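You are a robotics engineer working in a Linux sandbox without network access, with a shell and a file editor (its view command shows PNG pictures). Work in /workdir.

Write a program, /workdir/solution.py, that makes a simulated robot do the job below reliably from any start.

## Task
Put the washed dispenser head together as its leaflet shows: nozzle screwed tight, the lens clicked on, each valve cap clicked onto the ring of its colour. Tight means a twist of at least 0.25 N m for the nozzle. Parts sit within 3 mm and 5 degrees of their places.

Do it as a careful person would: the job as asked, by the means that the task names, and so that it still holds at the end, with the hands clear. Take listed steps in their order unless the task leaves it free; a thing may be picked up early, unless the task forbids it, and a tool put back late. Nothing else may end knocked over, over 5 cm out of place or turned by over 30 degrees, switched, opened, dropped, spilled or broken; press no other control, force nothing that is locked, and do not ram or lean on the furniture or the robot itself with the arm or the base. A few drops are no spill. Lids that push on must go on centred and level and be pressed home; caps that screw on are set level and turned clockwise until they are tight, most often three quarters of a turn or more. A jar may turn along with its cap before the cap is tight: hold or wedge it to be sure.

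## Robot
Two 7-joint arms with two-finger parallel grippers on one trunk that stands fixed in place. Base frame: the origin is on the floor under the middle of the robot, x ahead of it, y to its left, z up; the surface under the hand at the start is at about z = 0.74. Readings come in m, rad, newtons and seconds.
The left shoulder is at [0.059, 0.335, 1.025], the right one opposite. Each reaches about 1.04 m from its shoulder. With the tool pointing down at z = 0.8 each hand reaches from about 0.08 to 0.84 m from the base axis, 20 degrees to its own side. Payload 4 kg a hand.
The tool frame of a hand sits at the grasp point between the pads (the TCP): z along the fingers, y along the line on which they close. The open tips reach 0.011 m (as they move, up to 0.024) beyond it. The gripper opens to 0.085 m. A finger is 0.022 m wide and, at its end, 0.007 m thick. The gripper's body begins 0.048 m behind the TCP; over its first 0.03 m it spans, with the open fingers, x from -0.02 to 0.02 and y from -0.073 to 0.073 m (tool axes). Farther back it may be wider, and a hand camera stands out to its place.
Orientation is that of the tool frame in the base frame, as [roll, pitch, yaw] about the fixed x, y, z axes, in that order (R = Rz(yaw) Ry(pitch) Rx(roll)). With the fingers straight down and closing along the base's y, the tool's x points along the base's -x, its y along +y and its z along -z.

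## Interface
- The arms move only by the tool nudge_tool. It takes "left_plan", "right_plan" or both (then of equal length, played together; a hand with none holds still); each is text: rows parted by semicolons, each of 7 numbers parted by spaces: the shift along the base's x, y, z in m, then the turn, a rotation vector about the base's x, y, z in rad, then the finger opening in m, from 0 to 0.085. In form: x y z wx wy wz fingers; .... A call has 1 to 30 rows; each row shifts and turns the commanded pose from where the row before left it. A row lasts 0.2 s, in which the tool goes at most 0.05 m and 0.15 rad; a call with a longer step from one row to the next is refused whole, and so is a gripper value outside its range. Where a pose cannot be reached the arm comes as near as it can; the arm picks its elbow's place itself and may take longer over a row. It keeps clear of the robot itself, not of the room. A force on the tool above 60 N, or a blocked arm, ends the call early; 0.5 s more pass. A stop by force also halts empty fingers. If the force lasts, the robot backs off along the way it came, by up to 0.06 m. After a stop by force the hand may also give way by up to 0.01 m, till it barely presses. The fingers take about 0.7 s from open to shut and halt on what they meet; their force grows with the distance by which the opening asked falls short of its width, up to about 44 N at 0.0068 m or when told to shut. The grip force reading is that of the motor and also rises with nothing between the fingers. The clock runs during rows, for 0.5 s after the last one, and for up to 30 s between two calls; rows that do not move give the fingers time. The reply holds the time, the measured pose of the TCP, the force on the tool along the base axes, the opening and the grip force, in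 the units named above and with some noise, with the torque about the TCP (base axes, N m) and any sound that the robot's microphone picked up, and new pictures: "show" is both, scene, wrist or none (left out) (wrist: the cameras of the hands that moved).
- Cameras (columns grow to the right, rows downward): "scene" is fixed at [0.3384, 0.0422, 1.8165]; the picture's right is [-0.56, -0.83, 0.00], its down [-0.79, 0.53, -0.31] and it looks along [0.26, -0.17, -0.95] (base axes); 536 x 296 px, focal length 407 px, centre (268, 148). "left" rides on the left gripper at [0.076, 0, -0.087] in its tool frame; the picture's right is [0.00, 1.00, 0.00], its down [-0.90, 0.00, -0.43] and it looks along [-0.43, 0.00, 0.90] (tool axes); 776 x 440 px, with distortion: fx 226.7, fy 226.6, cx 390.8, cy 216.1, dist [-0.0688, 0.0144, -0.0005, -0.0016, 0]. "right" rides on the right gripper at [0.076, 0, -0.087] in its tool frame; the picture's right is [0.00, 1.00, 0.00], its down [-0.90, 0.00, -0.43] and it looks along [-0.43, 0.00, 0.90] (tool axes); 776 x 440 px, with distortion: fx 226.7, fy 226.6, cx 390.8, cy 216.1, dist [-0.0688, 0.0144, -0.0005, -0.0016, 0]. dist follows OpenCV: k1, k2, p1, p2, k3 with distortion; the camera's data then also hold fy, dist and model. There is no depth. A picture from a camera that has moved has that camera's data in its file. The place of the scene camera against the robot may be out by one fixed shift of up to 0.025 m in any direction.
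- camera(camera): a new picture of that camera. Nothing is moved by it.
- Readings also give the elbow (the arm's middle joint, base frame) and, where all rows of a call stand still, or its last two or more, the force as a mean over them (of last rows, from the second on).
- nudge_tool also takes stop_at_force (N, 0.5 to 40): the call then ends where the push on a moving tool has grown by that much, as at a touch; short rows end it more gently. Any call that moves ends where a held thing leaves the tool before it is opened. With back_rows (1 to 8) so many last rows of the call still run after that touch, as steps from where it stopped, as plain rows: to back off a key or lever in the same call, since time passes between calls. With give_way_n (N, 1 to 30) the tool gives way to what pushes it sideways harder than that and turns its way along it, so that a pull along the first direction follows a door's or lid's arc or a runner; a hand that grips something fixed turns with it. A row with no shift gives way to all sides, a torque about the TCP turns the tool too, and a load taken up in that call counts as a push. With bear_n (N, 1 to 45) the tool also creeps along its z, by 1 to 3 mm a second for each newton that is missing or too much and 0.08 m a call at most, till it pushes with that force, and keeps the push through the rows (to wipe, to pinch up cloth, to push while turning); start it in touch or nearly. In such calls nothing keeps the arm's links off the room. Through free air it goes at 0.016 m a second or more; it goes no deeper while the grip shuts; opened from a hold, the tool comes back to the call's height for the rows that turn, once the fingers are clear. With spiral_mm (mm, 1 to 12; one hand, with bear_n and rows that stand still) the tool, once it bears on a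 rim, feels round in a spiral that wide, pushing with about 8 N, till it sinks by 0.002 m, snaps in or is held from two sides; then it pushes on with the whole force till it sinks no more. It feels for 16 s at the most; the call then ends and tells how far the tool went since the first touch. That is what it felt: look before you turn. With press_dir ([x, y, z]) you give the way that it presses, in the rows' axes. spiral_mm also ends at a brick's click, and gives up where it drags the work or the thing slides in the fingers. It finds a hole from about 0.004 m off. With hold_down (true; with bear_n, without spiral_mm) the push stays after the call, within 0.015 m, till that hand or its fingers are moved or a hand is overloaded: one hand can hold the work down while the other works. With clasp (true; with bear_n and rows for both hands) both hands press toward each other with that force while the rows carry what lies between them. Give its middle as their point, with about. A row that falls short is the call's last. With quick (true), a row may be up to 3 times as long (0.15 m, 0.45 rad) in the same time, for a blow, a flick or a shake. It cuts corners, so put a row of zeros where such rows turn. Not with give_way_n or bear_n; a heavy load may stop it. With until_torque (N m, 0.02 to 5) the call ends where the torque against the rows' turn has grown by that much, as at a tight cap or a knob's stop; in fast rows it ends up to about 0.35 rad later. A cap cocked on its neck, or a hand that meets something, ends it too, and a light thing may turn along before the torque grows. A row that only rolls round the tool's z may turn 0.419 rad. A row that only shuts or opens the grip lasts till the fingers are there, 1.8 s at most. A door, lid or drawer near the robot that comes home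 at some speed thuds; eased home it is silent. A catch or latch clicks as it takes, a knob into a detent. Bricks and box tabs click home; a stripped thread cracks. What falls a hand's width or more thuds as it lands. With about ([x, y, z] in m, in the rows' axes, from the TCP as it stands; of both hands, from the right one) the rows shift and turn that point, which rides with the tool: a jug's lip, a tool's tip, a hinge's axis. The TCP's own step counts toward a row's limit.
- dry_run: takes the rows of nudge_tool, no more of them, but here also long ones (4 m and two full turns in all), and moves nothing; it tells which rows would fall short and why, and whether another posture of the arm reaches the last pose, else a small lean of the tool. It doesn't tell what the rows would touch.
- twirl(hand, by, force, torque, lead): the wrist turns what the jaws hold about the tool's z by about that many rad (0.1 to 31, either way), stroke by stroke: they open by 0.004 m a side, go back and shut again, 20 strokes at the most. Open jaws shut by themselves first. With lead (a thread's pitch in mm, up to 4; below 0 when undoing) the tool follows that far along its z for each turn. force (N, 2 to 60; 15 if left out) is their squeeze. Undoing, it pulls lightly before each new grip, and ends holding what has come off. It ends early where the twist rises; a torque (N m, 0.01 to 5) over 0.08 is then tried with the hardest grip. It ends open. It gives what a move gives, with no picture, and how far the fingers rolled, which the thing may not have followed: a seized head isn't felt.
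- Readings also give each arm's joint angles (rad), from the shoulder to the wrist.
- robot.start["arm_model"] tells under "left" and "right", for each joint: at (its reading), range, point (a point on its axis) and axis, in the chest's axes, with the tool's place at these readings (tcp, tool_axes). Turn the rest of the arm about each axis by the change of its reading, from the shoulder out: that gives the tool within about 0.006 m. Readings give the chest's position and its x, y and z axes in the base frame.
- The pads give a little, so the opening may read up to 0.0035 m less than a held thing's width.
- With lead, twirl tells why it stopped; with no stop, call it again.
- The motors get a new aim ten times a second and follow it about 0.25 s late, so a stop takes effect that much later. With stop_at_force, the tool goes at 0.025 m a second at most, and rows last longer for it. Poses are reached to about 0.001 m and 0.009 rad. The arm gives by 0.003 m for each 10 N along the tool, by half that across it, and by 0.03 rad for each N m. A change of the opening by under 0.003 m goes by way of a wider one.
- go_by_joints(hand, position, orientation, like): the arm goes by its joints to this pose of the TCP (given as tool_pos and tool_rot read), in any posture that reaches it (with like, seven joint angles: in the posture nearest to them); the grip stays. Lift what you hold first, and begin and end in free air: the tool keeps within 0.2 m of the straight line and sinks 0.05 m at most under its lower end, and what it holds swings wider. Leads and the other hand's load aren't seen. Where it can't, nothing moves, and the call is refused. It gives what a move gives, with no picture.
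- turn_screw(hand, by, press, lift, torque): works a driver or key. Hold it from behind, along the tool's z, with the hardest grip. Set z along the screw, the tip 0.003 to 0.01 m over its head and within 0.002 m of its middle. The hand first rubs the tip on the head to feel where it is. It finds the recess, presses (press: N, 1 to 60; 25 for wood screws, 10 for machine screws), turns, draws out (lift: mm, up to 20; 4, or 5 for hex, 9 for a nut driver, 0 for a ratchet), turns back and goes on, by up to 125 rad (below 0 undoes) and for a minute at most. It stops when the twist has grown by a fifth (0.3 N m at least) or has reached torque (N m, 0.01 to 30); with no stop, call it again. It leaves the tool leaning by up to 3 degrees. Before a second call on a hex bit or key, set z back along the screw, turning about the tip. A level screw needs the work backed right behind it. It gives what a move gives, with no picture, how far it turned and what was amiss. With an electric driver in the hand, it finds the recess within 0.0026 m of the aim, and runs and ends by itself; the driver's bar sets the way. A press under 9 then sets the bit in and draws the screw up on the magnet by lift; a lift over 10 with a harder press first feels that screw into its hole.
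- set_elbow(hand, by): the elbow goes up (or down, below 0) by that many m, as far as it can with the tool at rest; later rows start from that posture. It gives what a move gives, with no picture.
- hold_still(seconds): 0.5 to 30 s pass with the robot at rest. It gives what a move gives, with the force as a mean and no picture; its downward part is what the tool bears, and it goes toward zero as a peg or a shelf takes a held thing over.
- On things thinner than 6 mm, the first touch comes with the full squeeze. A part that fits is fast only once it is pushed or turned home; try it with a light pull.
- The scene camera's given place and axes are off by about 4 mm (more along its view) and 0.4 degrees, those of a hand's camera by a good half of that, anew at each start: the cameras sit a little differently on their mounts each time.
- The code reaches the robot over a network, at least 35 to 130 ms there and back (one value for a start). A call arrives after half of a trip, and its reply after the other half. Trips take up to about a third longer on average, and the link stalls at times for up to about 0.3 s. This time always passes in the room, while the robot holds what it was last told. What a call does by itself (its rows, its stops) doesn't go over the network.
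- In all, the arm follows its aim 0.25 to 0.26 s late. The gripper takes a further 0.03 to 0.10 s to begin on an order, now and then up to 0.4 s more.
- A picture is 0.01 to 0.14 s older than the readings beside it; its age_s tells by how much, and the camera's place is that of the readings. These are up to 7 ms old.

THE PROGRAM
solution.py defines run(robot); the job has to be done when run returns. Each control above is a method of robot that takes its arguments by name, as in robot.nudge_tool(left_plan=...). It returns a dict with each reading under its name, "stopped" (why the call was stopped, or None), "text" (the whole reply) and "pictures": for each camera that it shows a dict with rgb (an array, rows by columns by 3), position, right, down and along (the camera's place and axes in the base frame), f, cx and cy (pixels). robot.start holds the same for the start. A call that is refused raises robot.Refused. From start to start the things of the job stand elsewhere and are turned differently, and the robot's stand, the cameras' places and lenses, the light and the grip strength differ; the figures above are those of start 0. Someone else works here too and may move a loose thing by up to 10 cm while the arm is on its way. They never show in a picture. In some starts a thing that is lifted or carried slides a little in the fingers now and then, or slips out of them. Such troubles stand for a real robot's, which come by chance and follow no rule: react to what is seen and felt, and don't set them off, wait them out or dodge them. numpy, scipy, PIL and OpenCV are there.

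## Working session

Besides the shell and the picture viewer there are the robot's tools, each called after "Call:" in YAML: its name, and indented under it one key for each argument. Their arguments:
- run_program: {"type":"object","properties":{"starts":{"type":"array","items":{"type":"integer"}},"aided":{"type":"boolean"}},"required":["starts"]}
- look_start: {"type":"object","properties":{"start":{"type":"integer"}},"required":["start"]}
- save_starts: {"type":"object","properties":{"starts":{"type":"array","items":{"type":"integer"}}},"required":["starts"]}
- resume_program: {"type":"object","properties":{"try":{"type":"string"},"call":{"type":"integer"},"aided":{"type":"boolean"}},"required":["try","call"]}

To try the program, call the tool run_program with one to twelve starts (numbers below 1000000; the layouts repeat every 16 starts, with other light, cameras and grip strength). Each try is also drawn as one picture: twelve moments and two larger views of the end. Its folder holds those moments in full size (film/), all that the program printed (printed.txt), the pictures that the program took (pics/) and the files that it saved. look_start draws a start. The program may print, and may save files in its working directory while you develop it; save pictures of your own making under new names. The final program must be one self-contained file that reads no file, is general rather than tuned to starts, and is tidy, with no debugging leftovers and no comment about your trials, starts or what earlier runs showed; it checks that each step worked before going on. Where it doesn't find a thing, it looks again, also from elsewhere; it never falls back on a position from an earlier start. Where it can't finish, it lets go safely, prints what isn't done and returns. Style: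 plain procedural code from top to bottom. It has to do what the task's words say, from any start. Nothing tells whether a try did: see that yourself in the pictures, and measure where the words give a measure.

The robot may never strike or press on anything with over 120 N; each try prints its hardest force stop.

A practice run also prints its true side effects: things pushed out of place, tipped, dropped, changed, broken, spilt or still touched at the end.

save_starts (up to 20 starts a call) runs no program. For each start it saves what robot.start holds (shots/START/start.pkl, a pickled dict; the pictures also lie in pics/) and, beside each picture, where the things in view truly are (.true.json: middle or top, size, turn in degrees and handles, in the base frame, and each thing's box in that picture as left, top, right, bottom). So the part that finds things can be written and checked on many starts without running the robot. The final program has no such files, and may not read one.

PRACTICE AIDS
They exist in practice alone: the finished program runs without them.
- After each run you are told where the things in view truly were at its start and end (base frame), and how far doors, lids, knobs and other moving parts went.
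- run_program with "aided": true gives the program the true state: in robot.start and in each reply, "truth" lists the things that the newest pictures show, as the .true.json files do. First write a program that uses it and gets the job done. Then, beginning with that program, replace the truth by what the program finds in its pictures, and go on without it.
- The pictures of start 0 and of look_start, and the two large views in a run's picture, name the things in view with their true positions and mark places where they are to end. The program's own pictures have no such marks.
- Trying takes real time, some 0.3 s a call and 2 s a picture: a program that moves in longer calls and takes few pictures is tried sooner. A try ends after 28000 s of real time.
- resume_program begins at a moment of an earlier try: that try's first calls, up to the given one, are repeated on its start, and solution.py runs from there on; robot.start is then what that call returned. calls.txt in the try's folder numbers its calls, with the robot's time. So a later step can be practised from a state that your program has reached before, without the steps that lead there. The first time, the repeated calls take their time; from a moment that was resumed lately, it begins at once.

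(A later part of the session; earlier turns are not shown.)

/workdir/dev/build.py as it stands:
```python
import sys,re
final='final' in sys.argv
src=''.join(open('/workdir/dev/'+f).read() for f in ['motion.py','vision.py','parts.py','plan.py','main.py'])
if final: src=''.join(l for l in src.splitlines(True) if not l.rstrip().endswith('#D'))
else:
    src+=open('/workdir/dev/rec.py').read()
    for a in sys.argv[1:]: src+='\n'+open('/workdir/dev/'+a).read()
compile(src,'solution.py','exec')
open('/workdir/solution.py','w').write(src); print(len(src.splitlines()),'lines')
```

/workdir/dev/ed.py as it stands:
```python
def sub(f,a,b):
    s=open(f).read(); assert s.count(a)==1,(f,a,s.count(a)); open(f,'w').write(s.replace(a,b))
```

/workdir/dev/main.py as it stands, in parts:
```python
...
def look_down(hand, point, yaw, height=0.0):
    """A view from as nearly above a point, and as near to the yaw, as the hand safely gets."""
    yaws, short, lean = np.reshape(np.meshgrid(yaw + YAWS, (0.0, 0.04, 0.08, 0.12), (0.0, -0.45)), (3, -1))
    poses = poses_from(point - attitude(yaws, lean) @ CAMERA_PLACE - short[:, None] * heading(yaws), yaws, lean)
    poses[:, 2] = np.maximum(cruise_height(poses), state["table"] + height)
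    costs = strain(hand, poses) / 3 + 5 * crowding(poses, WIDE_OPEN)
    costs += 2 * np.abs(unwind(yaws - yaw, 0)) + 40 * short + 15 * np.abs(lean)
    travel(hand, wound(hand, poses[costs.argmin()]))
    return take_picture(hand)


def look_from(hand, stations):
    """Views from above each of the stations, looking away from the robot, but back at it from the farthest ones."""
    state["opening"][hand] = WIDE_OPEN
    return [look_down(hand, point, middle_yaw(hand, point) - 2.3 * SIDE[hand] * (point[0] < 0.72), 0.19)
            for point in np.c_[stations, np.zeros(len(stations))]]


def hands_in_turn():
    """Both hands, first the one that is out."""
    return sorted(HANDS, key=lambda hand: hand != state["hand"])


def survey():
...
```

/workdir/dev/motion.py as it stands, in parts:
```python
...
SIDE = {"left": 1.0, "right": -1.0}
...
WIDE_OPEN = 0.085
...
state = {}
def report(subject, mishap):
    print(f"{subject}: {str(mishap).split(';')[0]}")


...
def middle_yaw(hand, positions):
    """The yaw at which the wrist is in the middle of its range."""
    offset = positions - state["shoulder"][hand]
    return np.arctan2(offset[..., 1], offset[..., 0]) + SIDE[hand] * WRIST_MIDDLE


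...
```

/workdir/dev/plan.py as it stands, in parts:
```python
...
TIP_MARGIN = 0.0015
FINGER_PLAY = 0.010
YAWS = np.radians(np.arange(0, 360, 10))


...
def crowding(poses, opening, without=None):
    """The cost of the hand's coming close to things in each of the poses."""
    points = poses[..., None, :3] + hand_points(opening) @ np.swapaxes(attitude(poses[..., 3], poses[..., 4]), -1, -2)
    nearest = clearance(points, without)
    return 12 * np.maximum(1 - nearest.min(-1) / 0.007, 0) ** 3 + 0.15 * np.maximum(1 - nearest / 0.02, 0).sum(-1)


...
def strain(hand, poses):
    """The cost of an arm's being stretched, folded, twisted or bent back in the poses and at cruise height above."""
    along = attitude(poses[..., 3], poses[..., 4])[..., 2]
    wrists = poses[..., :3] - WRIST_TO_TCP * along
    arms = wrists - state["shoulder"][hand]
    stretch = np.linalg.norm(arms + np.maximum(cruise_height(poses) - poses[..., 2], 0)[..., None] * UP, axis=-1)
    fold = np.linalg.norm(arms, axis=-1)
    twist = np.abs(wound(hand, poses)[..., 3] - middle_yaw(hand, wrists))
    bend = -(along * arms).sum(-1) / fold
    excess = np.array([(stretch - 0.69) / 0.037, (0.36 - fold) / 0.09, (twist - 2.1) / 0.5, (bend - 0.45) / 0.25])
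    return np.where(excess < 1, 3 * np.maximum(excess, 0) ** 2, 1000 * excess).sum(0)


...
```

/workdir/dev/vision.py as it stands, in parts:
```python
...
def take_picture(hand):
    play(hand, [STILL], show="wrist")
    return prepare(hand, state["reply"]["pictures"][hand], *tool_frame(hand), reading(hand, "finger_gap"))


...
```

```bash
cd /workdir/dev; sed -n 270,520p main.py; cat rec.py; cat summ.py; cat t64.py
```

```text
            break
    note("down", force, (tool_frame(hand)[0] + tool_frame(hand)[1] @ foot - seat) * 1000, (pose_of(hand)[2] - pose[2]) * 1000, reading(hand, "contact_force"))  #D
    if pose_of(hand)[2] > entered + 0.0007:
        nudge(hand, [STILL] * 3, bear_n=8, spiral_mm=4, press_dir=[0, 0, -1])
        note("spiral raw", state["reply"]["stopped"])  #D
        nudge(hand, [STILL] * 3, give_way_n=2)
        note("spiral", (tool_frame(hand)[0] + tool_frame(hand)[1] @ foot - seat) * 1000)  #D
    return pose_of(hand)[2] < entered + 0.001


def insert(plan):
    """Brings the held part to its seat and lets it go there. One that has slid is put aside, to be taken anew."""
    hand, held, seat = plan["hand"], state["held"], plan["spot"]
    foot = held["middle"] - held["axis"] * HEIGHT[held["kind"]] / 2
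    pose = release_poses(held, seat, plan["floor"], plan["release"][3], np.arctan2(-held["axis"][0], -held["axis"][2]))
    at_mouth = state["head"][2] + FITS[held["kind"]]["mouth"] - attitude(*pose[3:])[2] @ foot
    travel(hand, pose)
    if state["slides"] < 3 and has_slid(hand):
        state["slides"] += 1
        report(held["kind"], "it has slid in the fingers")
        put_aside(hand)
        return
    if lower(hand, at_mouth + 0.021):
        raise RuntimeError("something is in the way of its seat")
    if not any(feel_in(hand, foot, seat, pose, at_mouth) for _ in range(2)):
        raise RuntimeError("it does not go into its seat")
    if held["kind"] in CLICK_FORCE:
        lower(hand, pose[2] - 0.015, CLICK_FORCE[held["kind"]], gently=0.05)
        note("pressed", (pose_of(hand)[2] - pose[2]) * 1000, state["clicked"])  #D
    let_go(hand)
    state["at seat"] = True


def screw_nozzle(turns):
    """Turns the nozzle by so many turns, back if below 0, or until it is tight; tells whether it got tight."""
    head, way = state["head"], np.sign(turns)
    poses = {hand: np.r_[head[:2], head[2] + 0.038, middle_yaw(hand, head[:3]), 0.0] for hand in HANDS}
    hand = min(HANDS, key=lambda hand: strain(hand, poses[hand]) + 3 * (hand != state["hand"]))
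    state["opening"][hand] = 2 * RADIUS["nozzle"] + FINGER_PLAY
    travel(hand, poses[hand])
    if lower(hand, poses[hand][2] + 0.001):
        return False
    centre_over(hand, np.zeros(3), head[:3])
    for _ in range(abs(turns)):
        reply = state["reply"] = state["robot"].twirl(
            hand=hand, by=way * 2 * np.pi, force=30, torque=TIGHT_TORQUE, lead=way * THREAD_PITCH_MM)
        note("twirl", reply["stopped"])  #D
        if reply["stopped"]:
            break
    set_fingers(hand, state["opening"][hand])
    return "rose to the torque asked for" in reply["text"]


def seating_error(hand, kind, seat, force=3.0):
    """How far a part stands proud of its seat when the finger tips press on it; well below 0 if there is none."""
    here = pose_of(hand)
    tips = np.r_[seat[:2], state["head"][2] + FITS[kind]["mouth"] + HEIGHT[kind] + 0.006]
    above = np.r_[tips - tip_reach(FITS[kind]["probe"]) * attitude(*here[3:])[:, 2], here[3:]]
    expected = seat[2] + HEIGHT[kind] + min(PAD_HALF_WIDTH, PROFILE[kind][-1, 0]) * abs(np.sin(here[4]))
    move(hand, at_height(here, above[2]))
    top = feel_top(hand, above, FITS[kind]["probe"], expected - 0.008 - force / 2000, force)
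    note("felt", kind, force, (top - expected) * 1000, state["clicked"])  #D
    return top - expected


def make_fast(sort, seat):
    """Screws or presses home the part that was left at its seat, and feels that it sits there; else it is loose."""
    kind, colour = sort
    tight = kind != "nozzle" or screw_nozzle(6)
    error = seating_error(state["hand"], kind, seat)
    unclicked = kind in CLICK_FORCE and not state["clicked"]
    if kind != "nozzle" and error > (-SEATED if unclicked else SEATED):
        error = seating_error(state["hand"], kind, seat, CLICK_FORCE.get(kind, 8.0))
    state["at seat"] = False
    if error < -SEATED:
        state["missing at"] = seat
        raise RuntimeError("it is not in its seat")
    if error > SEATED or not tight:
        if kind == "nozzle":
            screw_nozzle(-4)
            error = seating_error(state["hand"], kind, seat)
        support = state["head"][2] + FITS[kind]["floor"]
        state["loose"].append(dict(resting(kind, seat + error * UP), support=support, colour=colour, trust=4 * SURE))
        raise RuntimeError("it does not sit fast in its seat")
    state["fitted"].append(resting(kind, seat))
    if state["rest"]:
        state["fitted"].append(state["rest"])
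        state["rest"] = None


def choose_plan(sort, seat):
    """The best plan for one of the loose parts of a sort that the arms can follow."""
    parts = [part for part in believed() if (part["kind"], part["colour"]) == sort]
    if not parts:
        state["missing at"] = "anywhere"
        raise RuntimeError("none is in sight")
    plans = [plan for part in parts for plan in plans_for(part, seat)]
    plans.sort(key=lambda plan: plan["cost"] + 5 * max(3 - plan["part"]["trust"], 0) - ("views" in plan["part"]))
    for plan in plans[:40]:
        if plan["cost"] < 300 and ("views" not in plan["part"] or within_reach(plan)):
            note("plan", plan["hand"], round(plan["cost"], 1), brief(plan["part"]), plan["pick"], plan["release"], plan["to_seat"])  #D
            return plan
    for part in parts:
        forget(part)
    raise RuntimeError("neither hand can take it")


def empty_hand():
    """Puts down what is still held after a mishap. What has slipped out right over its seat is felt for there."""
    hand, held = state["hand"], state["held"]
    if not held:
        return
    play(hand, [STILL] * 3)
    if reading(hand, "finger_gap") > held["width"] - 0.008:
        put_aside(hand)
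        return
    over_seat = np.linalg.norm((held_part(hand)["middle"] - state["seat"])[:2]) < 0.012
    state["held"], state["missing at"] = None, reading(hand, "tool_pos")
    if over_seat and seating_error(hand, held["kind"], state["seat"]) > -SEATED:
        state["at seat"], state["missing at"] = True, None


def look_for_missing():
    """Looks for a part that went missing: near where it was, or else everywhere."""
    place, state["missing at"] = state["missing at"], None
    if isinstance(place, str):
        search_everywhere()
    elif place is not None:
        look_around(place)


def install(sort, place):
    """Fits one part of a sort at a place of the head, and tells whether it sits there in the end."""
    kind = sort[0]
    seat = place + FITS[kind]["seat"] * UP
    state.update(seat=seat, slides=0, mishaps=[])
    most_surveys = state["surveys"] + 4
    for _ in range(30):
        if state["surveys"] > most_surveys:
            break
        try:
            empty_hand()
            look_for_missing()
            if state["at seat"]:
                make_fast(sort, seat)
                return True
            plan = choose_plan(sort, seat + THREAD_LENGTH * UP * (kind == "nozzle"))
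            if "views" not in plan["part"]:
                inspect(plan)
                continue
            pick_up(plan)
            if plan["to_seat"]:
                insert(plan)
            else:
                put_down(plan["hand"], plan["spot"], *plan["release"][3:])
        except (RuntimeError, state["robot"].Refused) as mishap:
            report(kind, mishap)
            state["mishaps"].append(pose_of(state["hand"]))
    return False


# ---------------------------------------------------------------- the job

RING_ORDER = ("orange", "red", "yellow", "blue")
# The steps of the leaflet: the kind of part, its colour if that matters, and its place on the head.
STEPS = ([("gasket", None, "boss"), ("diffuser", None, "boss"), ("nozzle", None, "boss")]
         + [("sleeve", None, ring) for ring in RING_ORDER]
         + [("piston", None, ring) for ring in RING_ORDER]
         + [("cap", ring, ring) for ring in RING_ORDER]
         + [("lens", None, "post")])


def begin(robot):
    start = robot.start
    state.update({
        "robot": robot,
        "reply": start,                             # the newest readings
        "hand": None,                               # the hand that is out; the other one is parked
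        "opening": dict.fromkeys(HANDS, WIDE_OPEN),
        "tones": {hand: [] for hand in HANDS},      # the table's tone in each picture of a hand
        "held": None,                               # the part in the fingers, in the tool frame
        "table": 0.74,                              # its height, as given and later as felt
        "head": None,                               # the middle of its top, and its turn
        "map": None,                                # the distances to obstacles
        "rest": None,                               # the gasket's rest, an obstacle once it is empty
        "to do": [step[:2] for step in STEPS],      # the sorts that are still to be fitted
        "loose": [],
        "fitted": [],
        "surveys": 0,
        "doubts": [],                               # places where a part seemed to be but was not
        "missing at": None,                         # where to look for a part that went missing
        "seat": None,                               # where the foot of this step's part belongs
        "at seat": False,                           # whether the part has been left there
        "clicked": False,                           # whether it was heard to click
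        "slides": 0,                                # how often it has slid in the fingers
        "mishaps": []})                             # the poses in which this step went wrong
    shoulders = {hand: np.add(start["chest position"], start["arm_model"][hand]["point"][1]) for hand in HANDS}
    mounts = {hand: mounting(start["pictures"][hand], *tool_frame(hand)) for hand in HANDS}
    state.update(shoulder=shoulders, mount=mounts)


def get_bearings():
    """Finds the head and the parts, surveying the table anew if that fails; tells whether it worked."""
    for _ in range(3):
        try:
            for hand in hands_in_turn():
                park(hand)
            views = survey()
            locate_head(views)
            take_stock(views)
            return True
        except (RuntimeError, state["robot"].Refused) as mishap:
            report("dispenser head", mishap)
    return False


def assemble():
    """Does the steps in their order, as far as they succeed."""
    head = state["head"]
    places = {ring: ring_place(head, ring) for ring in RING_ORDER}
    places.update(boss=head[:3], post=head[:3] - POST_CIRCLE * heading(head[3]))
    for kind, colour, place in STEPS:
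        if not install((kind, colour), places[place]):
            return
        state["to do"].pop(0)


def withdraw():
    """Puts down whatever is still held, and takes the hand out of the way."""
    for _ in range(3):
        try:
            empty_hand()
            park(state["hand"] or HANDS[0])
            return
        except (RuntimeError, state["robot"].Refused) as mishap:
            report("withdrawing", mishap)


def run(robot):
    robot = _Recorder(robot)  #D
    begin(robot)
    try:
        if get_bearings():
            assemble()
    except Exception as mishap:
        report("stopped", mishap)
        import traceback; note(traceback.format_exc())  #D
    withdraw()
    undone = [f"{kind} ({place})" for kind, _, place in STEPS[len(STEPS) - len(state["to do"]):]]
    print("Not done: " + ", ".join(undone) if undone else "The dispenser head is together.")


import pickle as _pickle, time as _time
np.set_printoptions(precision=2, suppress=True, linewidth=200)
def _log(*a):
    with open('log.txt', 'a') as f: print('%6.1f' % state.get('reply', {}).get('t', 0), *[('%.2f' % x if isinstance(x, float) else x) for x in a], file=f)
def note(*a): _log('##', *a)
_print = print
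def print(*a, **k):
    if 'file' not in k: _log('!!', *a)
    _print(*a, **k)
def brief(p):
    return '%s/%s(%.1f %.1f %.0f t%.0f d%.0f s%.2f T%.1f)' % (p['kind'], (p.get('colour') or '')[:3], *(p['middle'] * 1000), *np.degrees(tilt_and_direction(p)), p.get('score', 0), p.get('trust', 0))
class _Recorder:
    def __init__(self, robot):
        self.__dict__['r'] = robot; self.__dict__['n'] = [0]
        self.keep('start', robot.start)
    def keep(self, name, r):
        for cam, p in (r.get('pictures') or {}).items():
            q = dict(p); q['png'] = cv2.imencode('.png', q.pop('rgb'), [cv2.IMWRITE_PNG_COMPRESSION, 1])[1]
            src = r if 't' in r else state.get('reply', {})
            q.update(cam=cam, tag=state.get('tag'), truth=r.get('truth'), read={k: v for k, v in src.items() if k not in ('pictures', 'truth', 'text', 'arm_model')},
                     state={k: state.get(k) for k in ('head', 'table', 'mount', 'held', 'to do')}, n=self.n[0])
            with open('pics.rec', 'ab') as f: _pickle.dump(q, f)
    def __getattr__(self, name):
        a = getattr(self.r, name)
        if name in ('start', 'Refused'): return a
        def f(**kw):
            self.n[0] += 1
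            r = a(**kw); self.keep(name, r)
            h = kw.get('hand') or ('left' if 'left_plan' in kw else 'right')
            if 't' in r and name != 'dry_run':
                extra = ' | '.join(l for l in r['text'].split('\n') if not l.startswith(('left_', 'right_', 'chest', 't:')) and 'joints allow' not in l and 'picture' not in l)
                _log('  c%d' % self.n[0], name[:5], h[0], kw.get(h + '_plan', '').count(';') + 1, {k: v for k, v in kw.items() if 'plan' not in k and k not in ('like', 'orientation', 'position', 'hand')} or '',
                     (np.array(r[h + '_tool_pos']) * 1000).round(1), np.array(r[h + '_contact_force']), '%.1f' % (r[h + '_finger_gap'] * 1000), np.array(r[h + '_joint angles']).round(1), extra[:400].replace("the force on the tool changed by as much as was asked; the commanded pose now lies on the row's line, as far along as the tool got", 'TOUCH'))
            if r.get('truth'): state['truth'] = r['truth']
            return r
        return f

_run = run
def run(robot):
    import resource
    _run(robot); note('maxrss', resource.getrusage(resource.RUSAGE_SELF).ru_maxrss // 1000, 'cpu', _time.process_time())
import sys,glob,re
for d in sorted(glob.glob('/workdir/runs/%s_*'%sys.argv[1]),key=lambda d:int(d.split('start')[-1])):
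    out=[];felt=0
    try: L=open(d+'/log.txt').read().split('\n')
    except FileNotFoundError: continue
    for l in L:
        w=l.split()
        if len(w)<3: continue
        if w[1]=='!!': out.append(w[0][:-2]+' '+' '.join(w[2:])[:70])
        elif w[2]=='head' and w[1]=='##': out.append('head '+' '.join(w[3:]))
        elif w[2]=='spiral' and w[3]!='raw': out.append(w[0][:-2]+' spiral'+''.join(x+' ' for x in w[3:]))
        elif w[2]=='felt':
            felt+=1
            if w[5]=='None' or abs(float(w[5]))>0.8 or float(w[4])>3: out.append(w[0][:-2]+' '+' '.join(w[2:]))
        elif w[2]=='dry' and 'short' in l: out.append(w[0][:-2]+' dryshort')
        elif w[2]=='plan' and w[1]=='##' and (float(w[4])>12): out.append(w[0][:-2]+' cost '+w[4]+' '+w[5].split('(')[0]+w[8]+' '+w[-1])
        elif w[2]=='slid?' and float(w[4])>float(w[3])+0.12: out.append(w[0][:-2]+' '+' '.join(w[2:6]))
    print(d.split('/')[-1],'felt',felt,'; '.join(out))
from lib import *
for run in sys.argv[1:]:
    ps=load(run,lambda q:q['tag']=='survey' and q['read']['t']<100 or q['tag']=='head'); reset()
    V=[mk(p) for p in ps if p['tag']=='survey']; H=[mk(p) for p in ps if p['tag']=='head']
    state.update({'to do':list(SORTS)},loose=[],fitted=[],doubts=[],mishaps=[],hand=None,held=None,map=None)
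    head=find_head(V); state['head'],ag=calibrate(H,np.r_[head[:2],.795,head[3]]); take_stock(V); T=truth_of(V)
    print(run,ag,[(brief(p),round(truth_near(T,p)[1]*1000,1)) for p in state['loose']])
    M=state['map'][0]; sheet([np.dstack([(M[...,k]<0)*255 for k in range(3)]).astype(np.uint8)[::-1,::-1]])
```

View /workdir/v/a.png

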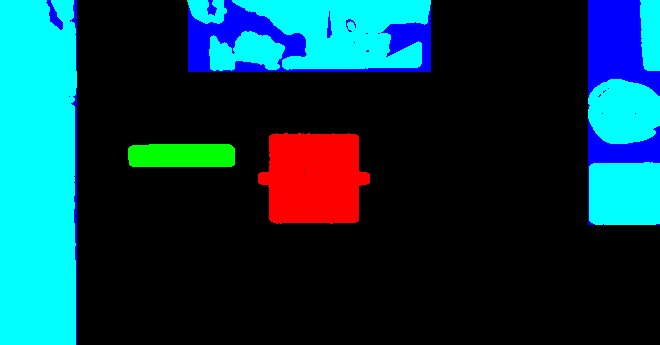

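```bash
cd /workdir; ls runs | tail -30; grep -n "!!" runs/018_start92/log.txt | head -40; cat dev/lib.py
```

```text
016_start19
016_start32
016_start51
016_start67
016_start71
016_start75
016_start76
016_start77
016_start78
016_start79
017_start19
017_start32
017_start43
017_start71
017_start75
017_start80
017_start81
017_start82
017_start83
017_start84
018_start85
018_start86
018_start87
018_start88
018_start89
018_start90
018_start91
018_start92
018_start93
018_start94
66: 125.1 !! gasket: none is in sight
80: 184.7 !! gasket: the hand could not reach its aim
81: 184.7 !! gasket: none is in sight
115: 261.0 !! gasket: the hand could not reach its aim
116: 261.0 !! gasket: none is in sight
125: 275.4 !! gasket: the hand could not reach its aim
126: 275.4 !! gasket: none is in sight
140: 298.4 !! gasket: the hand could not reach its aim
141: 298.4 !! gasket: none is in sight
152: 317.9 !! gasket: the hand could not reach its aim
155: 327.5 !! Not done: gasket (boss), diffuser (boss), nozzle (boss), sleeve (orange), sleeve (red), sleeve (yellow), sleeve (blue), piston (orange), piston (red), piston (yellow), piston (blue), cap (orange), cap (red), cap (yellow), cap (blue), lens (post)
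import sys, time
for _f in ['motion.py','vision.py','parts.py','plan.py','main.py']:
    try: _s=open('/workdir/dev/'+_f).read()
    except FileNotFoundError: continue
    exec(compile(_s,_f,'exec'))
from data import *
def note(*a): pass
exec('def brief'+open('/workdir/dev/rec.py').read().split('def brief')[1].split('class ')[0])
np.set_printoptions(precision=2,suppress=True,linewidth=170)
NOM=np.r_[0.0757,0,-0.087,Rotation.from_matrix(np.array([[0,1,0],[-np.cos(.4451),0,-np.sin(.4451)],[-np.sin(.4451),0,np.cos(.4451)]]).T).as_rotvec()]
def reset(): state.update(tones={h:[] for h in HANDS},table=0.74,mount={h:NOM.copy() for h in HANDS},shoulder={h:np.array([0.059,SIDE[h]*0.335,1.025]) for h in HANDS})
def mk(p):
    h=p['cam']; r=p['read']
    v=prepare(h,p,np.array(r[h+'_tool_pos']),Rotation.from_euler('xyz',r[h+'_tool_rot']).as_matrix(),r[h+'_finger_gap']); v['p']=p; return v
def cal(run):
    reset(); state['head'],state['mount']=pickle.load(open(f'/workdir/runs/{run}/cal.pkl','rb'))
reset()
def kind_of(n):
    return n.split()[-1]
def truth_near(truth,part):
    t=min(truth,key=lambda t:np.linalg.norm((t['centre']-part['middle'])[:2])); return t,np.linalg.norm((t['centre']-part['middle'])[:2])
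def draw(v,part,half=40,scale=4,g=0.6):
    uv=project(v,part['middle'][None])[0]; im=gamma(crop(v['p']['rgb'],uv,half,scale),g)
    for q in (project(v,outline(part,eye(v))[0])-uv+half)*scale: cv2.circle(im,(int(round(q[0]*16)),int(round(q[1]*16))),14,(0,255,0),-1,cv2.LINE_AA,4)
    return im
SORTS=[("gasket",None),("diffuser",None),("nozzle",None)]+[("sleeve",None)]*4+[("piston",None)]*4+[("cap",c) for c in("orange","red","yellow","blue")]+[("lens",None)]
def setup(run,cache=True):
    import os
    ps=load(run,lambda q:q['tag']=='survey' and q['read']['t']<120 or q['tag']=='A' and q['read']['t']<190)
    a=[p for p in ps if p['tag']=='A'][0]; reset()
    state.update({k:a['state'][k] for k in('head','table','mount')}); state.update({'to do':list(SORTS)},loose=[],fitted=[],doubts=[],mishaps=[],hand=None,held=None,map=None,rests=[])
    V=[mk(p) for p in ps if p['tag']=='survey']
    f=f'/workdir/runs/{run}/loose.pkl'
    if cache and os.path.exists(f): state['loose']=pickle.load(open(f,'rb')); map_obstacles(V,believed())
    else: take_stock(V); pickle.dump(state['loose'],open(f,'wb'))
    return V
def truth_of(V):
    T={}
    for v in V:
        for t in v['p']['truth']:
            if kind_of(t['name']) in KINDS: T[(t['name'],tuple(t['centre'][:2]))]=t
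    return list(T.values())
def chroma_of(views,part):
    kind, axis = part["kind"], part["axis"]
    radius = 0.85 * np.interp(0.8 * HEIGHT[kind], *PROFILE[kind].T[::-1])
    points = part["middle"] + 0.3 * HEIGHT[kind] * axis + radius * circle_about(axis, 16)
    tones = []
    for view, _ in best_views(views, part["middle"]):
        pixels = project(view, points[None])
        tones.extend((sample(view["tone"], pixels) - view["table_tone"])[sample(view["clear"], pixels) > 0.9])
    tones = np.reshape(tones or np.zeros(3), (-1, 3))
    t=np.median(tones[tones[:, 0] >= np.median(tones[:, 0])], axis=0)
    return 'L%.2f h%.0f c%.2f'%(t[0],np.degrees(np.arctan2(t[2],t[1]))%360,np.hypot(*t[1:]))
```

```bash
cd /workdir/dev; cat > e5.py <<'EOF'
from ed import sub
sub('main.py','''    costs = strain(hand, poses) / 3 + 5 * crowding(poses, WIDE_OPEN)
''','''    strains = strain(hand, poses)
    costs = strains * np.where(strains < OUT_OF_REACH, 1 / 3, 1e6) + 5 * crowding(poses, WIDE_OPEN)
''')
sub('main.py','''    state["opening"][hand] = WIDE_OPEN
    return [look_down(hand, point, middle_yaw(hand, point) - 2.3 * SIDE[hand] * (point[0] < 0.72), 0.19)
            for point in np.c_[stations, np.zeros(len(stations))]]
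''','''    state["opening"][hand] = WIDE_OPEN
    views = []
    for point in np.c_[stations, np.zeros(len(stations))]:
        try:
            views.append(look_down(hand, point, middle_yaw(hand, point) - 2.3 * SIDE[hand] * (point[0] < 0.72), 0.19))
        except RuntimeError as mishap:
            report("looking around", mishap)
            views.append(take_picture(hand))
    return views
''')
sub('plan.py','''FINGER_PLAY = 0.010
''','''FINGER_PLAY = 0.010
OUT_OF_REACH = 1000
''')
sub('plan.py','3 * np.maximum(excess, 0) ** 2, 1000 * excess)','3 * np.maximum(excess, 0) ** 2, OUT_OF_REACH * excess)')
EOF
python e5.py; python build.py; export OMP_NUM_THREADS=1; for r in 017_start43 018_start89; do timeout 280 python t64.py $r; cp ../v/a.png ../v/m_$r.png; done
```

```text
1529 lines
017_start43 0.7640556301128322 [('cap/ora(658.0 -217.5 756 t0 d0 s0.79 T10.2)', np.float64(0.6)), ('nozzle/(482.4 -157.4 772 t0 d0 s0.69 T9.7)', np.float64(0.7)), ('gasket/(588.8 -158.2 752 t0 d0 s0.81 T9.2)', np.float64(0.3)), ('cap/yel(554.6 -76.9 756 t0 d0 s0.75 T9.0)', np.float64(0.5)), ('diffuser/(669.9 -83.4 754 t0 d0 s0.72 T8.8)', np.float64(0.6)), ('cap/red(694.9 -26.0 756 t0 d0 s0.69 T8.7)', np.float64(0.1)), ('cap/blu(430.7 74.4 756 t0 d0 s0.65 T7.3)', np.float64(0.6)), ('sleeve/(623.7 448.4 760 t0 d0 s0.61 T6.5)', np.float64(0.7)), ('lens/(691.9 -288.0 751 t0 d0 s0.73 T5.9)', np.float64(0.1)), ('sleeve/(720.7 277.4 760 t0 d0 s0.57 T5.9)', np.float64(0.6)), ('sleeve/(342.1 260.1 760 t0 d0 s0.63 T5.5)', np.float64(0.1)), ('sleeve/(693.6 389.1 760 t0 d0 s0.51 T5.3)', np.float64(0.4)), ('piston/(522.0 222.3 764 t0 d0 s0.55 T4.7)', np.float64(0.7)), ('piston/(606.8 212.3 764 t0 d0 s0.51 T4.5)', np.float64(0.7)), ('piston/(433.0 135.7 764 t0 d0 s0.50 T4.1)', np.float64(0.3)), ('piston/(549.0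 309.8 747 t85 d-17 s0.41 T3.1)', np.float64(0.2)), ('diffuser/(759.3 422.3 754 t0 d0 s0.26 T1.4)', np.float64(73.3)), ('piston/(373.0 -143.8 762 t135 d-129 s0.34 T1.5)', np.float64(110.8))]
018_start89 0.7457197665334225 [('cap/ora(477.7 -3.2 756 t0 d0 s0.76 T9.7)', np.float64(0.3)), ('cap/yel(808.6 -286.2 756 t0 d0 s0.73 T9.0)', np.float64(0.6)), ('gasket/(715.4 -179.2 752 t0 d0 s0.78 T8.6)', np.float64(0.4)), ('nozzle/(710.7 -416.7 772 t0 d0 s0.63 T8.5)', np.float64(0.5)), ('cap/red(480.0 -210.6 756 t0 d0 s0.67 T8.3)', np.float64(0.6)), ('cap/blu(774.5 28.2 756 t0 d0 s0.71 T8.0)', np.float64(0.6)), ('sleeve/(474.5 43.4 760 t0 d0 s0.65 T7.5)', np.float64(0.7)), ('diffuser/(652.9 -71.0 754 t0 d0 s0.55 T5.7)', np.float64(0.1)), ('piston/(783.7 420.9 764 t0 d0 s0.57 T5.6)', np.float64(0.3)), ('sleeve/(519.9 299.4 760 t0 d0 s0.55 T5.3)', np.float64(0.5)), ('lens/(698.7 -111.8 751 t0 d0 s0.70 T5.2)', np.float64(0.4)), ('piston/(760.1 363.9 764 t0 d0 s0.51 T4.9)', np.float64(0.1)), ('piston/(617.8 329.4 764 t0 d0 s0.51 T4.7)', np.float64(0.5)), ('sleeve/(757.7 143.0 760 t0 d0 s0.53 T4.7)', np.float64(0.3)), ('piston/(626.0 294.2 764 t0 d0 s0.48 T4.1)', np.float64(0.2)), ('sleeve/(507.1 149.6 760 t0 d0 s0.47 T3.9)', np.float64(0.4)), ('piston/(368.7 125.2 762 t135 d131 s0.38 T1.6)', np.float64(134.4)), ('diffuser/(671.5 385.3 754 t0 d0 s0.26 T1.4)', np.float64(77.7)), ('piston/(875.4 -119.7 761 t40 d179 s0.41 T1.3)', np.float64(171.0))]
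```

Call:
run_program:
  starts: [92,117,102,107,110,115,106,4,13,14]
  aided: true

```text
start 92: the program ran to its end; ended at 983 s after 540 calls; force stops 0; side effects: none; picture: runs/020_start92/film.png
truly, at the start (base frame, m): valve sleeve middle [0.476, 0.342, 0.76], turned 167.0 degrees; valve piston middle [0.419, 0.078, 0.764], turned -50.0 degrees; valve sleeve middle [0.688, 0.268, 0.76], turned -158.0 degrees; valve piston middle [0.472, 0.254, 0.764], turned 82.0 degrees; valve sleeve middle [0.474, -0.006, 0.76], turned 70.0 degrees; valve piston middle [0.421, 0.119, 0.764], turned 168.0 degrees; valve sleeve middle [0.422, -0.05, 0.76], turned -55.0 degrees; valve piston middle [0.461, 0.106, 0.764], turned 85.0 degrees; nozzle gasket middle [0.539, -0.151, 0.752], turned 121.0 degrees; diffuser middle [0.737, -0.389, 0.753], turned 46.0 degrees; yellow valve cap middle [0.614, -0.143, 0.756], turned 149.0 degrees; blue valve cap middle [0.685, -0.208, 0.756], turned 145.0 degrees; orange valve cap middle [0.349, -0.036, 0.756], turned -35.0 degrees; red valve cap middle [0.361, -0.202, 0.756], turned 99.0 degrees; nozzle middle [0.703, -0.117, 0.772], turned 42.0 degrees; pilot lens middle [0.686, -0.27, 0.751], turned -54.0 degrees
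truly, at the end (base frame, m): valve sleeve middle [0.544, 0.069, 0.789], turned 170.0 degrees; valve piston middle [0.544, -0.008, 0.797], turned 86.0 degrees; valve sleeve middle [0.544, -0.008, 0.789], turned -57.0 degrees; valve piston middle [0.544, 0.069, 0.797], turned -174.0 degrees; nozzle gasket middle [0.582, 0.03, 0.797], turned 124.0 degrees; yellow valve cap middle [0.544, 0.068, 0.811], turned 149.0 degrees; blue valve cap middle [0.62, 0.068, 0.811], turned 54.0 degrees; orange valve cap middle [0.62, -0.008, 0.811], turned 46.0 degrees; red valve cap middle [0.544, -0.008, 0.811], turned 99.0 degrees; nozzle middle [0.582, 0.03, 0.832], turned 27.0 degrees; pilot lens middle [0.521, 0.03, 0.806], turned -44.0 degrees; carrier sled middle [0.552, -0.59, 0.761], turned -90.0 degrees; yellow syrup line middle [0.553, 0.616, 0.744]; yellow connector middle [0.658, 0.574, 0.748], turned 90.0 degrees
sleeve: it has slid in the fingers
The dispenser head is together.

start 117: the program ran to its end; ended at 987 s after 532 calls; force stops 0; side effects: none; picture: runs/020_start117/film.png
truly, at the start (base frame, m): valve sleeve middle [0.678, 0.339, 0.76], turned -63.0 degrees; valve piston middle [0.421, 0.438, 0.764], turned 47.0 degrees; valve sleeve middle [0.569, 0.307, 0.76], turned -137.0 degrees; valve piston middle [0.672, 0.286, 0.764], turned 165.0 degrees; valve sleeve middle [0.749, 0.461, 0.76], turned 169.0 degrees; valve piston middle [0.523, 0.46, 0.764], turned 98.0 degrees; valve sleeve middle [0.643, 0.557, 0.76], turned -85.0 degrees; valve piston middle [0.452, 0.114, 0.764], turned 0.0 degrees; nozzle gasket middle [0.481, -0.08, 0.752], turned 120.0 degrees; diffuser middle [0.704, 0.047, 0.753], turned -15.0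 degrees; yellow valve cap middle [0.644, -0.031, 0.756], turned -173.0 degrees; blue valve cap middle [0.424, -0.171, 0.756], turned 60.0 degrees; orange valve cap middle [0.569, -0.222, 0.756], turned -81.0 degrees; red valve cap middle [0.677, -0.087, 0.756], turned -113.0 degrees; nozzle middle [0.675, -0.162, 0.772], turned -100.0 degrees; pilot lens middle [0.713, -0.012, 0.751], turned 138.0 degrees
truly, at the end (base frame, m): nozzle gasket middle [0.582, 0.13, 0.797], turned 116.0 degrees; diffuser middle [0.582, 0.13, 0.81], turned -12.0 degrees; yellow valve cap middle [0.544, 0.168, 0.811], turned -174.0 degrees; blue valve cap middle [0.62, 0.168, 0.811], turned 60.0 degrees; orange valve cap middle [0.62, 0.092, 0.811], turned -81.0 degrees; red valve cap middle [0.544, 0.092, 0.811], turned -134.0 degrees; nozzle middle [0.582, 0.13, 0.832], turned -83.0 degrees; pilot lens middle [0.521, 0.13, 0.806], turned 137.0 degrees; carrier sled middle [0.552, -0.49, 0.761], turned -90.0 degrees; yellow syrup line middle [0.553, 0.716, 0.744]; piston rack middle [0.627, 0.395, 0.752], turned -90.0 degrees
The dispenser head is together.

start 102: the program ran to its end; ended at 1346 s after 690 calls; force stops 0; side effects: none; picture: runs/020_start102/film.png
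truly, at the start (base frame, m): valve sleeve middle [0.541, 0.274, 0.76], turned -171.0 degrees; valve piston middle [0.483, 0.431, 0.764], turned -2.0 degrees; valve sleeve middle [0.377, 0.156, 0.76], turned 101.0 degrees; valve piston middle [0.704, 0.257, 0.764], turned 101.0 degrees; valve sleeve middle [0.524, 0.47, 0.76], turned -83.0 degrees; valve piston middle [0.794, 0.377, 0.764], turned -156.0 degrees; valve sleeve middle [0.501, 0.283, 0.76], turned 112.0 degrees; valve piston middle [0.675, -0.03, 0.764], turned 58.0 degrees; nozzle gasket middle [0.528, -0.087, 0.752], turned 120.0 degrees; diffuser middle [0.523, -0.219, 0.753], turned 168.0 degrees; yellow valve cap middle [0.69, -0.162, 0.756], turned -9.0 degrees; blue valve cap middle [0.685, -0.094, 0.756], turned -19.0 degrees; orange valve cap middle [0.421, -0.077, 0.756], turned 7.0 degrees; red valve cap middle [0.451, -0.257, 0.756], turned 104.0 degrees; nozzle middle [0.399, 0.033, 0.772], turned -58.0 degrees; pilot lens middle [0.682, -0.286, 0.751], turned -55.0 degrees
truly, at the end (base frame, m): valve piston middle [0.62, 0.168, 0.797], turned -68.0 degrees; valve sleeve middle [0.62, 0.168, 0.789], turned -83.0 degrees; diffuser middle [0.582, 0.13, 0.81], turned 171.0 degrees; yellow valve cap middle [0.544, 0.168, 0.811], turned -8.0 degrees; blue valve cap middle [0.62, 0.168, 0.811], turned -79.0 degrees; orange valve cap middle [0.62, 0.092, 0.811], turned 7.0 degrees; red valve cap middle [0.544, 0.092, 0.811], turned 104.0 degrees; nozzle middle [0.582, 0.13, 0.832], turned -66.0 degrees; pilot lens middle [0.521, 0.13, 0.806], turned -45.0 degrees; carrier sled middle [0.552, -0.49, 0.761], turned -90.0 degrees; yellow syrup line middle [0.553, 0.716, 0.744]; piston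 rack middle [0.627, 0.395, 0.752], turned -90.0 degrees
piston: stopped in row 7 (left hand): the held thing left the tool
piston: stopped in row 1 (left hand): the held thing left the tool
piston: neither hand can take it
piston: neither hand can take it
piston: it is not where it was seen
piston: a closer look shows no such part there
piston: neither hand can take it
piston: none is in sight
piston: it has slid in the fingers
piston: it is not where it was seen
The dispenser head is together.

start 107: the program ran to its end; ended at 1052 s after 571 calls; force stops 0; side effects: none; picture: runs/020_start107/film.png
truly, at the start (base frame, m): valve sleeve middle [0.694, 0.389, 0.76], turned 53.0 degrees; valve piston middle [0.433, 0.136, 0.764], turned -151.0 degrees; valve sleeve middle [0.342, 0.26, 0.76], turned 129.0 degrees; valve piston middle [0.607, 0.213, 0.764], turned 170.0 degrees; valve sleeve middle [0.623, 0.449, 0.76], turned -136.0 degrees; valve piston middle [0.522, 0.223, 0.764], turned 22.0 degrees; valve sleeve middle [0.721, 0.278, 0.76], turned 16.0 degrees; valve piston middle [0.549, 0.31, 0.747], turned 76.0 degrees; nozzle gasket middle [0.589, -0.158, 0.752], turned 116.0 degrees; diffuser middle [0.67, -0.083, 0.753], turned 85.0 degrees; yellow valve cap middle [0.555, -0.077, 0.756], turned -124.0 degrees; blue valve cap middle [0.431, 0.075, 0.756], turned 164.0 degrees; orange valve cap middle [0.658, -0.217, 0.756], turned -10.0 degrees; red valve cap middle [0.695, -0.026, 0.756], turned -17.0 degrees; nozzle middle [0.483, -0.157, 0.772], turned -44.0 degrees; pilot lens middle [0.692, -0.288, 0.751], turned 26.0 degrees
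truly, at the end (base frame, m): valve sleeve middle [0.62, 0.118, 0.789], turned -136.0 degrees; valve piston middle [0.62, 0.118, 0.797], turned 19.0 degrees; diffuser middle [0.581, 0.081, 0.81], turned 86.0 degrees; yellow valve cap middle [0.544, 0.118, 0.811], turned -124.0 degrees; blue valve cap middle [0.62, 0.118, 0.811], turned 165.0 degrees; orange valve cap middle [0.62, 0.042, 0.811], turned -10.0 degrees; red valve cap middle [0.544, 0.042, 0.811], turned -18.0 degrees; nozzle middle [0.582, 0.08, 0.832], turned -53.0 degrees; pilot lens middle [0.521, 0.08, 0.806], turned 36.0 degrees; carrier sled middle [0.552, -0.54, 0.761], turned -90.0 degrees; piston rack middle [0.52, 0.372, 0.752], turned -107.0 degrees; yellow syrup line middle [0.553, 0.666, 0.744]; yellow connector middle [0.658, 0.624, 0.748], turned 90.0 degrees
The dispenser head is together.

start 110: the program ran to its end; ended at 1052 s after 551 calls; force stops 0; side effects: none; picture: runs/020_start110/film.png
truly, at the start (base frame, m): valve sleeve middle [0.418, 0.105, 0.76], turned -9.0 degrees; valve piston middle [0.531, 0.195, 0.764], turned -83.0 degrees; valve sleeve middle [0.396, 0.192, 0.76], turned -92.0 degrees; valve piston middle [0.645, 0.398, 0.764], turned -82.0 degrees; valve sleeve middle [0.472, 0.225, 0.76], turned 152.0 degrees; valve piston middle [0.736, 0.393, 0.764], turned 30.0 degrees; valve sleeve middle [0.689, 0.091, 0.76], turned -166.0 degrees; valve piston middle [0.571, 0.15, 0.764], turned 153.0 degrees; nozzle gasket middle [0.576, -0.187, 0.752], turned 74.0 degrees; diffuser middle [0.442, -0.231, 0.753], turned -73.0 degrees; yellow valve cap middle [0.636, -0.487, 0.756], turned 17.0 degrees; blue valve cap middle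 [0.392, -0.474, 0.756], turned -70.0 degrees; orange valve cap middle [0.345, -0.367, 0.756], turned -58.0 degrees; red valve cap middle [0.344, -0.256, 0.756], turned -144.0 degrees; nozzle middle [0.401, -0.141, 0.772], turned 142.0 degrees; pilot lens middle [0.679, -0.338, 0.751], turned 151.0 degrees
truly, at the end (base frame, m): valve piston middle [0.544, -0.058, 0.797], turned -78.0 degrees; valve sleeve middle [0.544, -0.058, 0.789], turned -169.0 degrees; valve piston middle [0.543, 0.018, 0.797], turned 3.0 degrees; valve sleeve middle [0.544, 0.018, 0.789], turned 145.0 degrees; nozzle gasket middle [0.582, -0.02, 0.797], turned 71.0 degrees; yellow valve cap middle [0.544, 0.018, 0.811], turned 17.0 degrees; blue valve cap middle [0.62, 0.018, 0.811], turned -141.0 degrees; orange valve cap middle [0.62, -0.058, 0.811], turned -58.0 degrees; red valve cap middle [0.544, -0.058, 0.811], turned -144.0 degrees; nozzle middle [0.582, -0.02, 0.832], turned 134.0 degrees; pilot lens middle [0.521, -0.02, 0.806], turned 132.0 degrees; yellow syrup line middle [0.553, 0.566, 0.744]; carrier sled middle [0.552, -0.64, 0.761], turned -90.0 degrees; yellow connector middle [0.658, 0.524, 0.748], turned 90.0 degrees; yellow connector middle [0.658, 0.608, 0.748], turned 90.0 degrees
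cap: it has slid in the fingers
The dispenser head is together.

start 115: the program ran to its end; ended at 993 s after 524 calls; force stops 0; side effects: none; picture: runs/020_start115/film.png
truly, at the start (base frame, m): valve sleeve middle [0.464, 0.01, 0.76], turned 168.0 degrees; valve piston middle [0.523, 0.243, 0.764], turned 61.0 degrees; valve sleeve middle [0.776, 0.103, 0.76], turned 101.0 degrees; valve piston middle [0.618, 0.354, 0.764], turned -167.0 degrees; valve sleeve middle [0.762, 0.169, 0.76], turned 5.0 degrees; valve piston middle [0.782, -0.005, 0.764], turned -134.0 degrees; valve sleeve middle [0.584, -0.205, 0.76], turned 12.0 degrees; valve piston middle [0.77, -0.066, 0.764], turned 39.0 degrees; nozzle gasket middle [0.658, -0.255, 0.752], turned 77.0 degrees; diffuser middle [0.456, -0.057, 0.753], turned -178.0 degrees; yellow valve cap middle [0.493, -0.363, 0.756], turned -180.0 degrees; blue valve cap middle [0.477, -0.273, 0.756], turned -138.0 degrees; orange valve cap middle [0.662, -0.37, 0.756], turned -133.0 degrees; red valve cap middle [0.732, -0.343, 0.756], turned -41.0 degrees; nozzle middle [0.764, -0.213, 0.772], turned 69.0 degrees; pilot lens middle [0.542, -0.137, 0.751], turned 26.0 degrees
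truly, at the end (base frame, m): valve sleeve middle [0.594, -0.058, 0.789], turned 96.0 degrees; valve piston middle [0.669, -0.058, 0.797], turned 126.0 degrees; valve sleeve middle [0.67, 0.019, 0.789], turned 30.0 degrees; valve piston middle [0.594, -0.058, 0.797], turned -161.0 degrees; valve sleeve middle [0.594, 0.019, 0.789], turned 4.0 degrees; valve piston middle [0.67, 0.018, 0.797], turned -175.0 degrees; valve sleeve middle [0.67, -0.058, 0.789], turned 27.0 degrees; valve piston middle [0.594, 0.018, 0.797], turned -4.0 degrees; nozzle gasket middle [0.632, -0.02, 0.797], turned 76.0 degrees; diffuser middle [0.632, -0.02, 0.81], turned -176.0 degrees; yellow valve cap middle [0.594, 0.018, 0.811], turned 180.0 degrees; blue valve cap middle [0.67, 0.018, 0.811], turned 143.0 degrees; orange valve cap middle [0.67, -0.058, 0.811], turned -132.0 degrees; red valve cap middle [0.594, -0.058, 0.811], turned -90.0 degrees; nozzle middle [0.632, -0.02, 0.832], turned 61.0 degrees; pilot lens middle [0.571, -0.02, 0.806], turned 6.0 degrees
The dispenser head is together.

start 106: the program ran to its end; ended at 991 s after 526 calls; force stops 0; side effects: none; picture: runs/020_start106/film.png
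truly, at the start (base frame, m): valve sleeve middle [0.531, 0.252, 0.76], turned -81.0 degrees; valve piston middle [0.657, 0.131, 0.764], turned -68.0 degrees; valve sleeve middle [0.408, 0.008, 0.76], turned -169.0 degrees; valve piston middle [0.613, 0.278, 0.764], turned 91.0 degrees; valve sleeve middle [0.741, 0.245, 0.76], turned -13.0 degrees; valve piston middle [0.694, -0.108, 0.764], turned -13.0 degrees; valve sleeve middle [0.811, 0.193, 0.76], turned -142.0 degrees; valve piston middle [0.476, 0.154, 0.764], turned -3.0 degrees; nozzle gasket middle [0.643, -0.179, 0.752], turned 53.0 degrees; diffuser middle [0.593, -0.367, 0.753], turned -124.0 degrees; yellow valve cap middle [0.548, -0.287, 0.756], turned -88.0 degrees; blue valve cap middle [0.495, -0.175, 0.756], turned 164.0 degrees; orange valve cap middle [0.68, -0.254, 0.756], turned -56.0 degrees; red valve cap middle [0.541, -0.122, 0.756], turned -145.0 degrees; nozzle middle [0.679, -0.321, 0.772], turned 76.0 degrees; pilot lens middle [0.748, -0.178, 0.751], turned 54.0 degrees
truly, at the end (base frame, m): valve piston middle [0.67, 0.069, 0.797], turned -18.0 degrees; valve sleeve middle [0.67, 0.068, 0.789], turned 146.0 degrees; diffuser middle [0.632, 0.03, 0.81], turned -123.0 degrees; yellow valve cap middle [0.594, 0.068, 0.811], turned -88.0 degrees; blue valve cap middle [0.67, 0.068, 0.811], turned 164.0 degrees; orange valve cap middle [0.67, -0.008, 0.811], turned -57.0 degrees; red valve cap middle [0.594, -0.008, 0.811], turned 135.0 degrees; nozzle middle [0.632, 0.03, 0.832], turned 69.0 degrees; pilot lens middle [0.571, 0.03, 0.806], turned 53.0 degrees; carrier sled middle [0.602, -0.59, 0.761], turned -90.0 degrees; yellow syrup line middle [0.603, 0.616, 0.744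]
The dispenser head is together.

start 4: the program ran to its end; ended at 970 s after 531 calls; force stops 0; side effects: none; picture: runs/020_start4/film.png
truly, at the start (base frame, m): valve sleeve middle [0.38, 0.152, 0.76], turned 39.0 degrees; valve piston middle [0.502, 0.208, 0.764], turned 168.0 degrees; valve sleeve middle [0.645, 0.152, 0.76], turned 135.0 degrees; valve piston middle [0.41, 0.085, 0.764], turned 102.0 degrees; valve sleeve middle [0.499, 0.302, 0.76], turned -34.0 degrees; valve piston middle [0.424, 0.451, 0.764], turned -61.0 degrees; valve sleeve middle [0.46, 0.258, 0.76], turned -52.0 degrees; valve piston middle [0.417, 0.041, 0.764], turned -141.0 degrees; nozzle gasket middle [0.715, -0.092, 0.752], turned 109.0 degrees; diffuser middle [0.347, -0.07, 0.753], turned 26.0 degrees; yellow valve cap middle [0.402, -0.265, 0.756], turned 144.0 degrees; blue valve cap middle [0.484, -0.185, 0.756], turned 42.0 degrees; orange valve cap middle [0.595, -0.29, 0.756], turned -30.0 degrees; red valve cap middle [0.526, -0.414, 0.756], turned -116.0 degrees; nozzle middle [0.741, 0.076, 0.772], turned 48.0 degrees; pilot lens middle [0.461, -0.352, 0.751], turned -129.0 degrees
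truly, at the end (base frame, m): valve sleeve middle [0.62, 0.069, 0.789], turned -32.0 degrees; valve piston middle [0.621, 0.068, 0.797], turned -76.0 degrees; diffuser middle [0.582, 0.031, 0.81], turned 22.0 degrees; yellow valve cap middle [0.544, 0.068, 0.811], turned 145.0 degrees; blue valve cap middle [0.62, 0.068, 0.811], turned 42.0 degrees; orange valve cap middle [0.62, -0.008, 0.811], turned -30.0 degrees; red valve cap middle [0.544, -0.008, 0.811], turned 163.0 degrees; nozzle middle [0.582, 0.03, 0.832], turned 40.0 degrees; carrier sled middle [0.552, -0.59, 0.761], turned -90.0 degrees; yellow syrup line middle [0.553, 0.616, 0.744]; yellow connector middle [0.658, 0.574, 0.748], turned 90.0 degrees
The dispenser head is together.

start 13: the program ran to its end; ended at 992 s after 540 calls; force stops 0; side effects: none; picture: runs/020_start13/film.png
truly, at the start (base frame, m): valve sleeve middle [0.5, 0.046, 0.76], turned 44.0 degrees; valve piston middle [0.597, 0.132, 0.764], turned -179.0 degrees; valve sleeve middle [0.547, 0.208, 0.76], turned -27.0 degrees; valve piston middle [0.505, 0.367, 0.764], turned 105.0 degrees; valve sleeve middle [0.581, -0.151, 0.76], turned -86.0 degrees; valve piston middle [0.763, 0.135, 0.764], turned -119.0 degrees; valve sleeve middle [0.785, 0.178, 0.76], turned -162.0 degrees; valve piston middle [0.793, 0.018, 0.764], turned -170.0 degrees; nozzle gasket middle [0.567, -0.257, 0.752], turned 94.0 degrees; diffuser middle [0.457, -0.027, 0.753], turned 23.0 degrees; yellow valve cap middle [0.37, -0.27, 0.756], turned 54.0 degrees; blue valve cap middle [0.649, -0.292, 0.756], turned -140.0 degrees; orange valve cap middle [0.421, -0.135, 0.756], turned 131.0 degrees; red valve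 cap middle [0.479, -0.219, 0.756], turned 91.0 degrees; nozzle middle [0.763, -0.241, 0.772], turned -154.0 degrees; pilot lens middle [0.627, -0.342, 0.751], turned -37.0 degrees
truly, at the end (base frame, m): valve sleeve middle [0.594, -0.059, 0.789], turned -27.0 degrees; valve piston middle [0.67, -0.058, 0.797], turned -115.0 degrees; valve sleeve middle [0.594, 0.018, 0.789], turned -29.0 degrees; valve piston middle [0.594, -0.058, 0.797], turned 108.0 degrees; valve sleeve middle [0.67, -0.058, 0.789], turned -91.0 degrees; valve piston middle [0.593, 0.018, 0.797], turned -128.0 degrees; valve sleeve middle [0.67, 0.018, 0.789], turned 146.0 degrees; valve piston middle [0.671, 0.018, 0.797], turned 138.0 degrees; nozzle gasket middle [0.632, -0.02, 0.797], turned 98.0 degrees; diffuser middle [0.632, -0.02, 0.81], turned 26.0 degrees; yellow valve cap middle [0.594, 0.018, 0.811], turned 54.0 degrees; blue valve cap middle [0.67, 0.018, 0.811], turned 141.0 degrees; orange valve cap middle [0.67, -0.058, 0.811], turned 126.0 degrees; red valve cap middle [0.594, -0.058, 0.811], turned 2.0 degrees; nozzle middle [0.632, -0.02, 0.832], turned -163.0 degrees; pilot lens middle [0.571, -0.02, 0.806], turned -57.0 degrees
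cap: it is not where it was seen
The dispenser head is together.

start 14: the program ran to its end; ended at 1056 s after 575 calls; force stops 0; side effects: none; picture: runs/020_start14/film.png
truly, at the start (base frame, m): valve sleeve middle [0.418, 0.105, 0.76], turned -9.0 degrees; valve piston middle [0.531, 0.195, 0.764], turned -83.0 degrees; valve sleeve middle [0.396, 0.192, 0.76], turned -92.0 degrees; valve piston middle [0.645, 0.398, 0.764], turned -82.0 degrees; valve sleeve middle [0.472, 0.225, 0.76], turned 152.0 degrees; valve piston middle [0.736, 0.393, 0.764], turned 30.0 degrees; valve sleeve middle [0.689, 0.091, 0.76], turned -166.0 degrees; valve piston middle [0.571, 0.15, 0.764], turned 153.0 degrees; nozzle gasket middle [0.576, -0.187, 0.752], turned 74.0 degrees; diffuser middle [0.442, -0.231, 0.753], turned -73.0 degrees; yellow valve cap middle [0.636, -0.487, 0.756], turned 17.0 degrees; blue valve cap middle [0.392, -0.474, 0.756], turned -70.0 degrees; orange valve cap middle [0.345, -0.367, 0.756], turned -58.0 degrees; red valve cap middle [0.344, -0.256, 0.756], turned -144.0 degrees; nozzle middle [0.401, -0.141, 0.772], turned 142.0 degrees; pilot lens middle [0.679, -0.338, 0.751], turned 151.0 degrees
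truly, at the end (base frame, m): valve piston middle [0.544, -0.058, 0.797], turned -80.0 degrees; valve sleeve middle [0.544, -0.058, 0.789], turned -175.0 degrees; valve piston middle [0.544, 0.018, 0.797], turned -1.0 degrees; valve sleeve middle [0.544, 0.018, 0.789], turned 148.0 degrees; nozzle gasket middle [0.582, -0.019, 0.797], turned 71.0 degrees; yellow valve cap middle [0.544, 0.018, 0.811], turned 21.0 degrees; blue valve cap middle [0.62, 0.018, 0.811], turned -143.0 degrees; orange valve cap middle [0.62, -0.058, 0.811], turned -57.0 degrees; red valve cap middle [0.544, -0.058, 0.811], turned -152.0 degrees; nozzle middle [0.582, -0.02, 0.832], turned 136.0 degrees; pilot lens middle [0.521, -0.02, 0.806], turned 162.0 degrees; yellow syrup line middle [0.553, 0.566, 0.744]; carrier sled middle [0.552, -0.64, 0.761], turned -90.0 degrees; yellow connector middle [0.658, 0.524, 0.748], turned 90.0 degrees; yellow connector middle [0.658, 0.608, 0.748], turned 90.0 degrees
sleeve: it has slid in the fingers
cap: stopped in row 7 (left hand): the held thing left the tool
The dispenser head is together.
```

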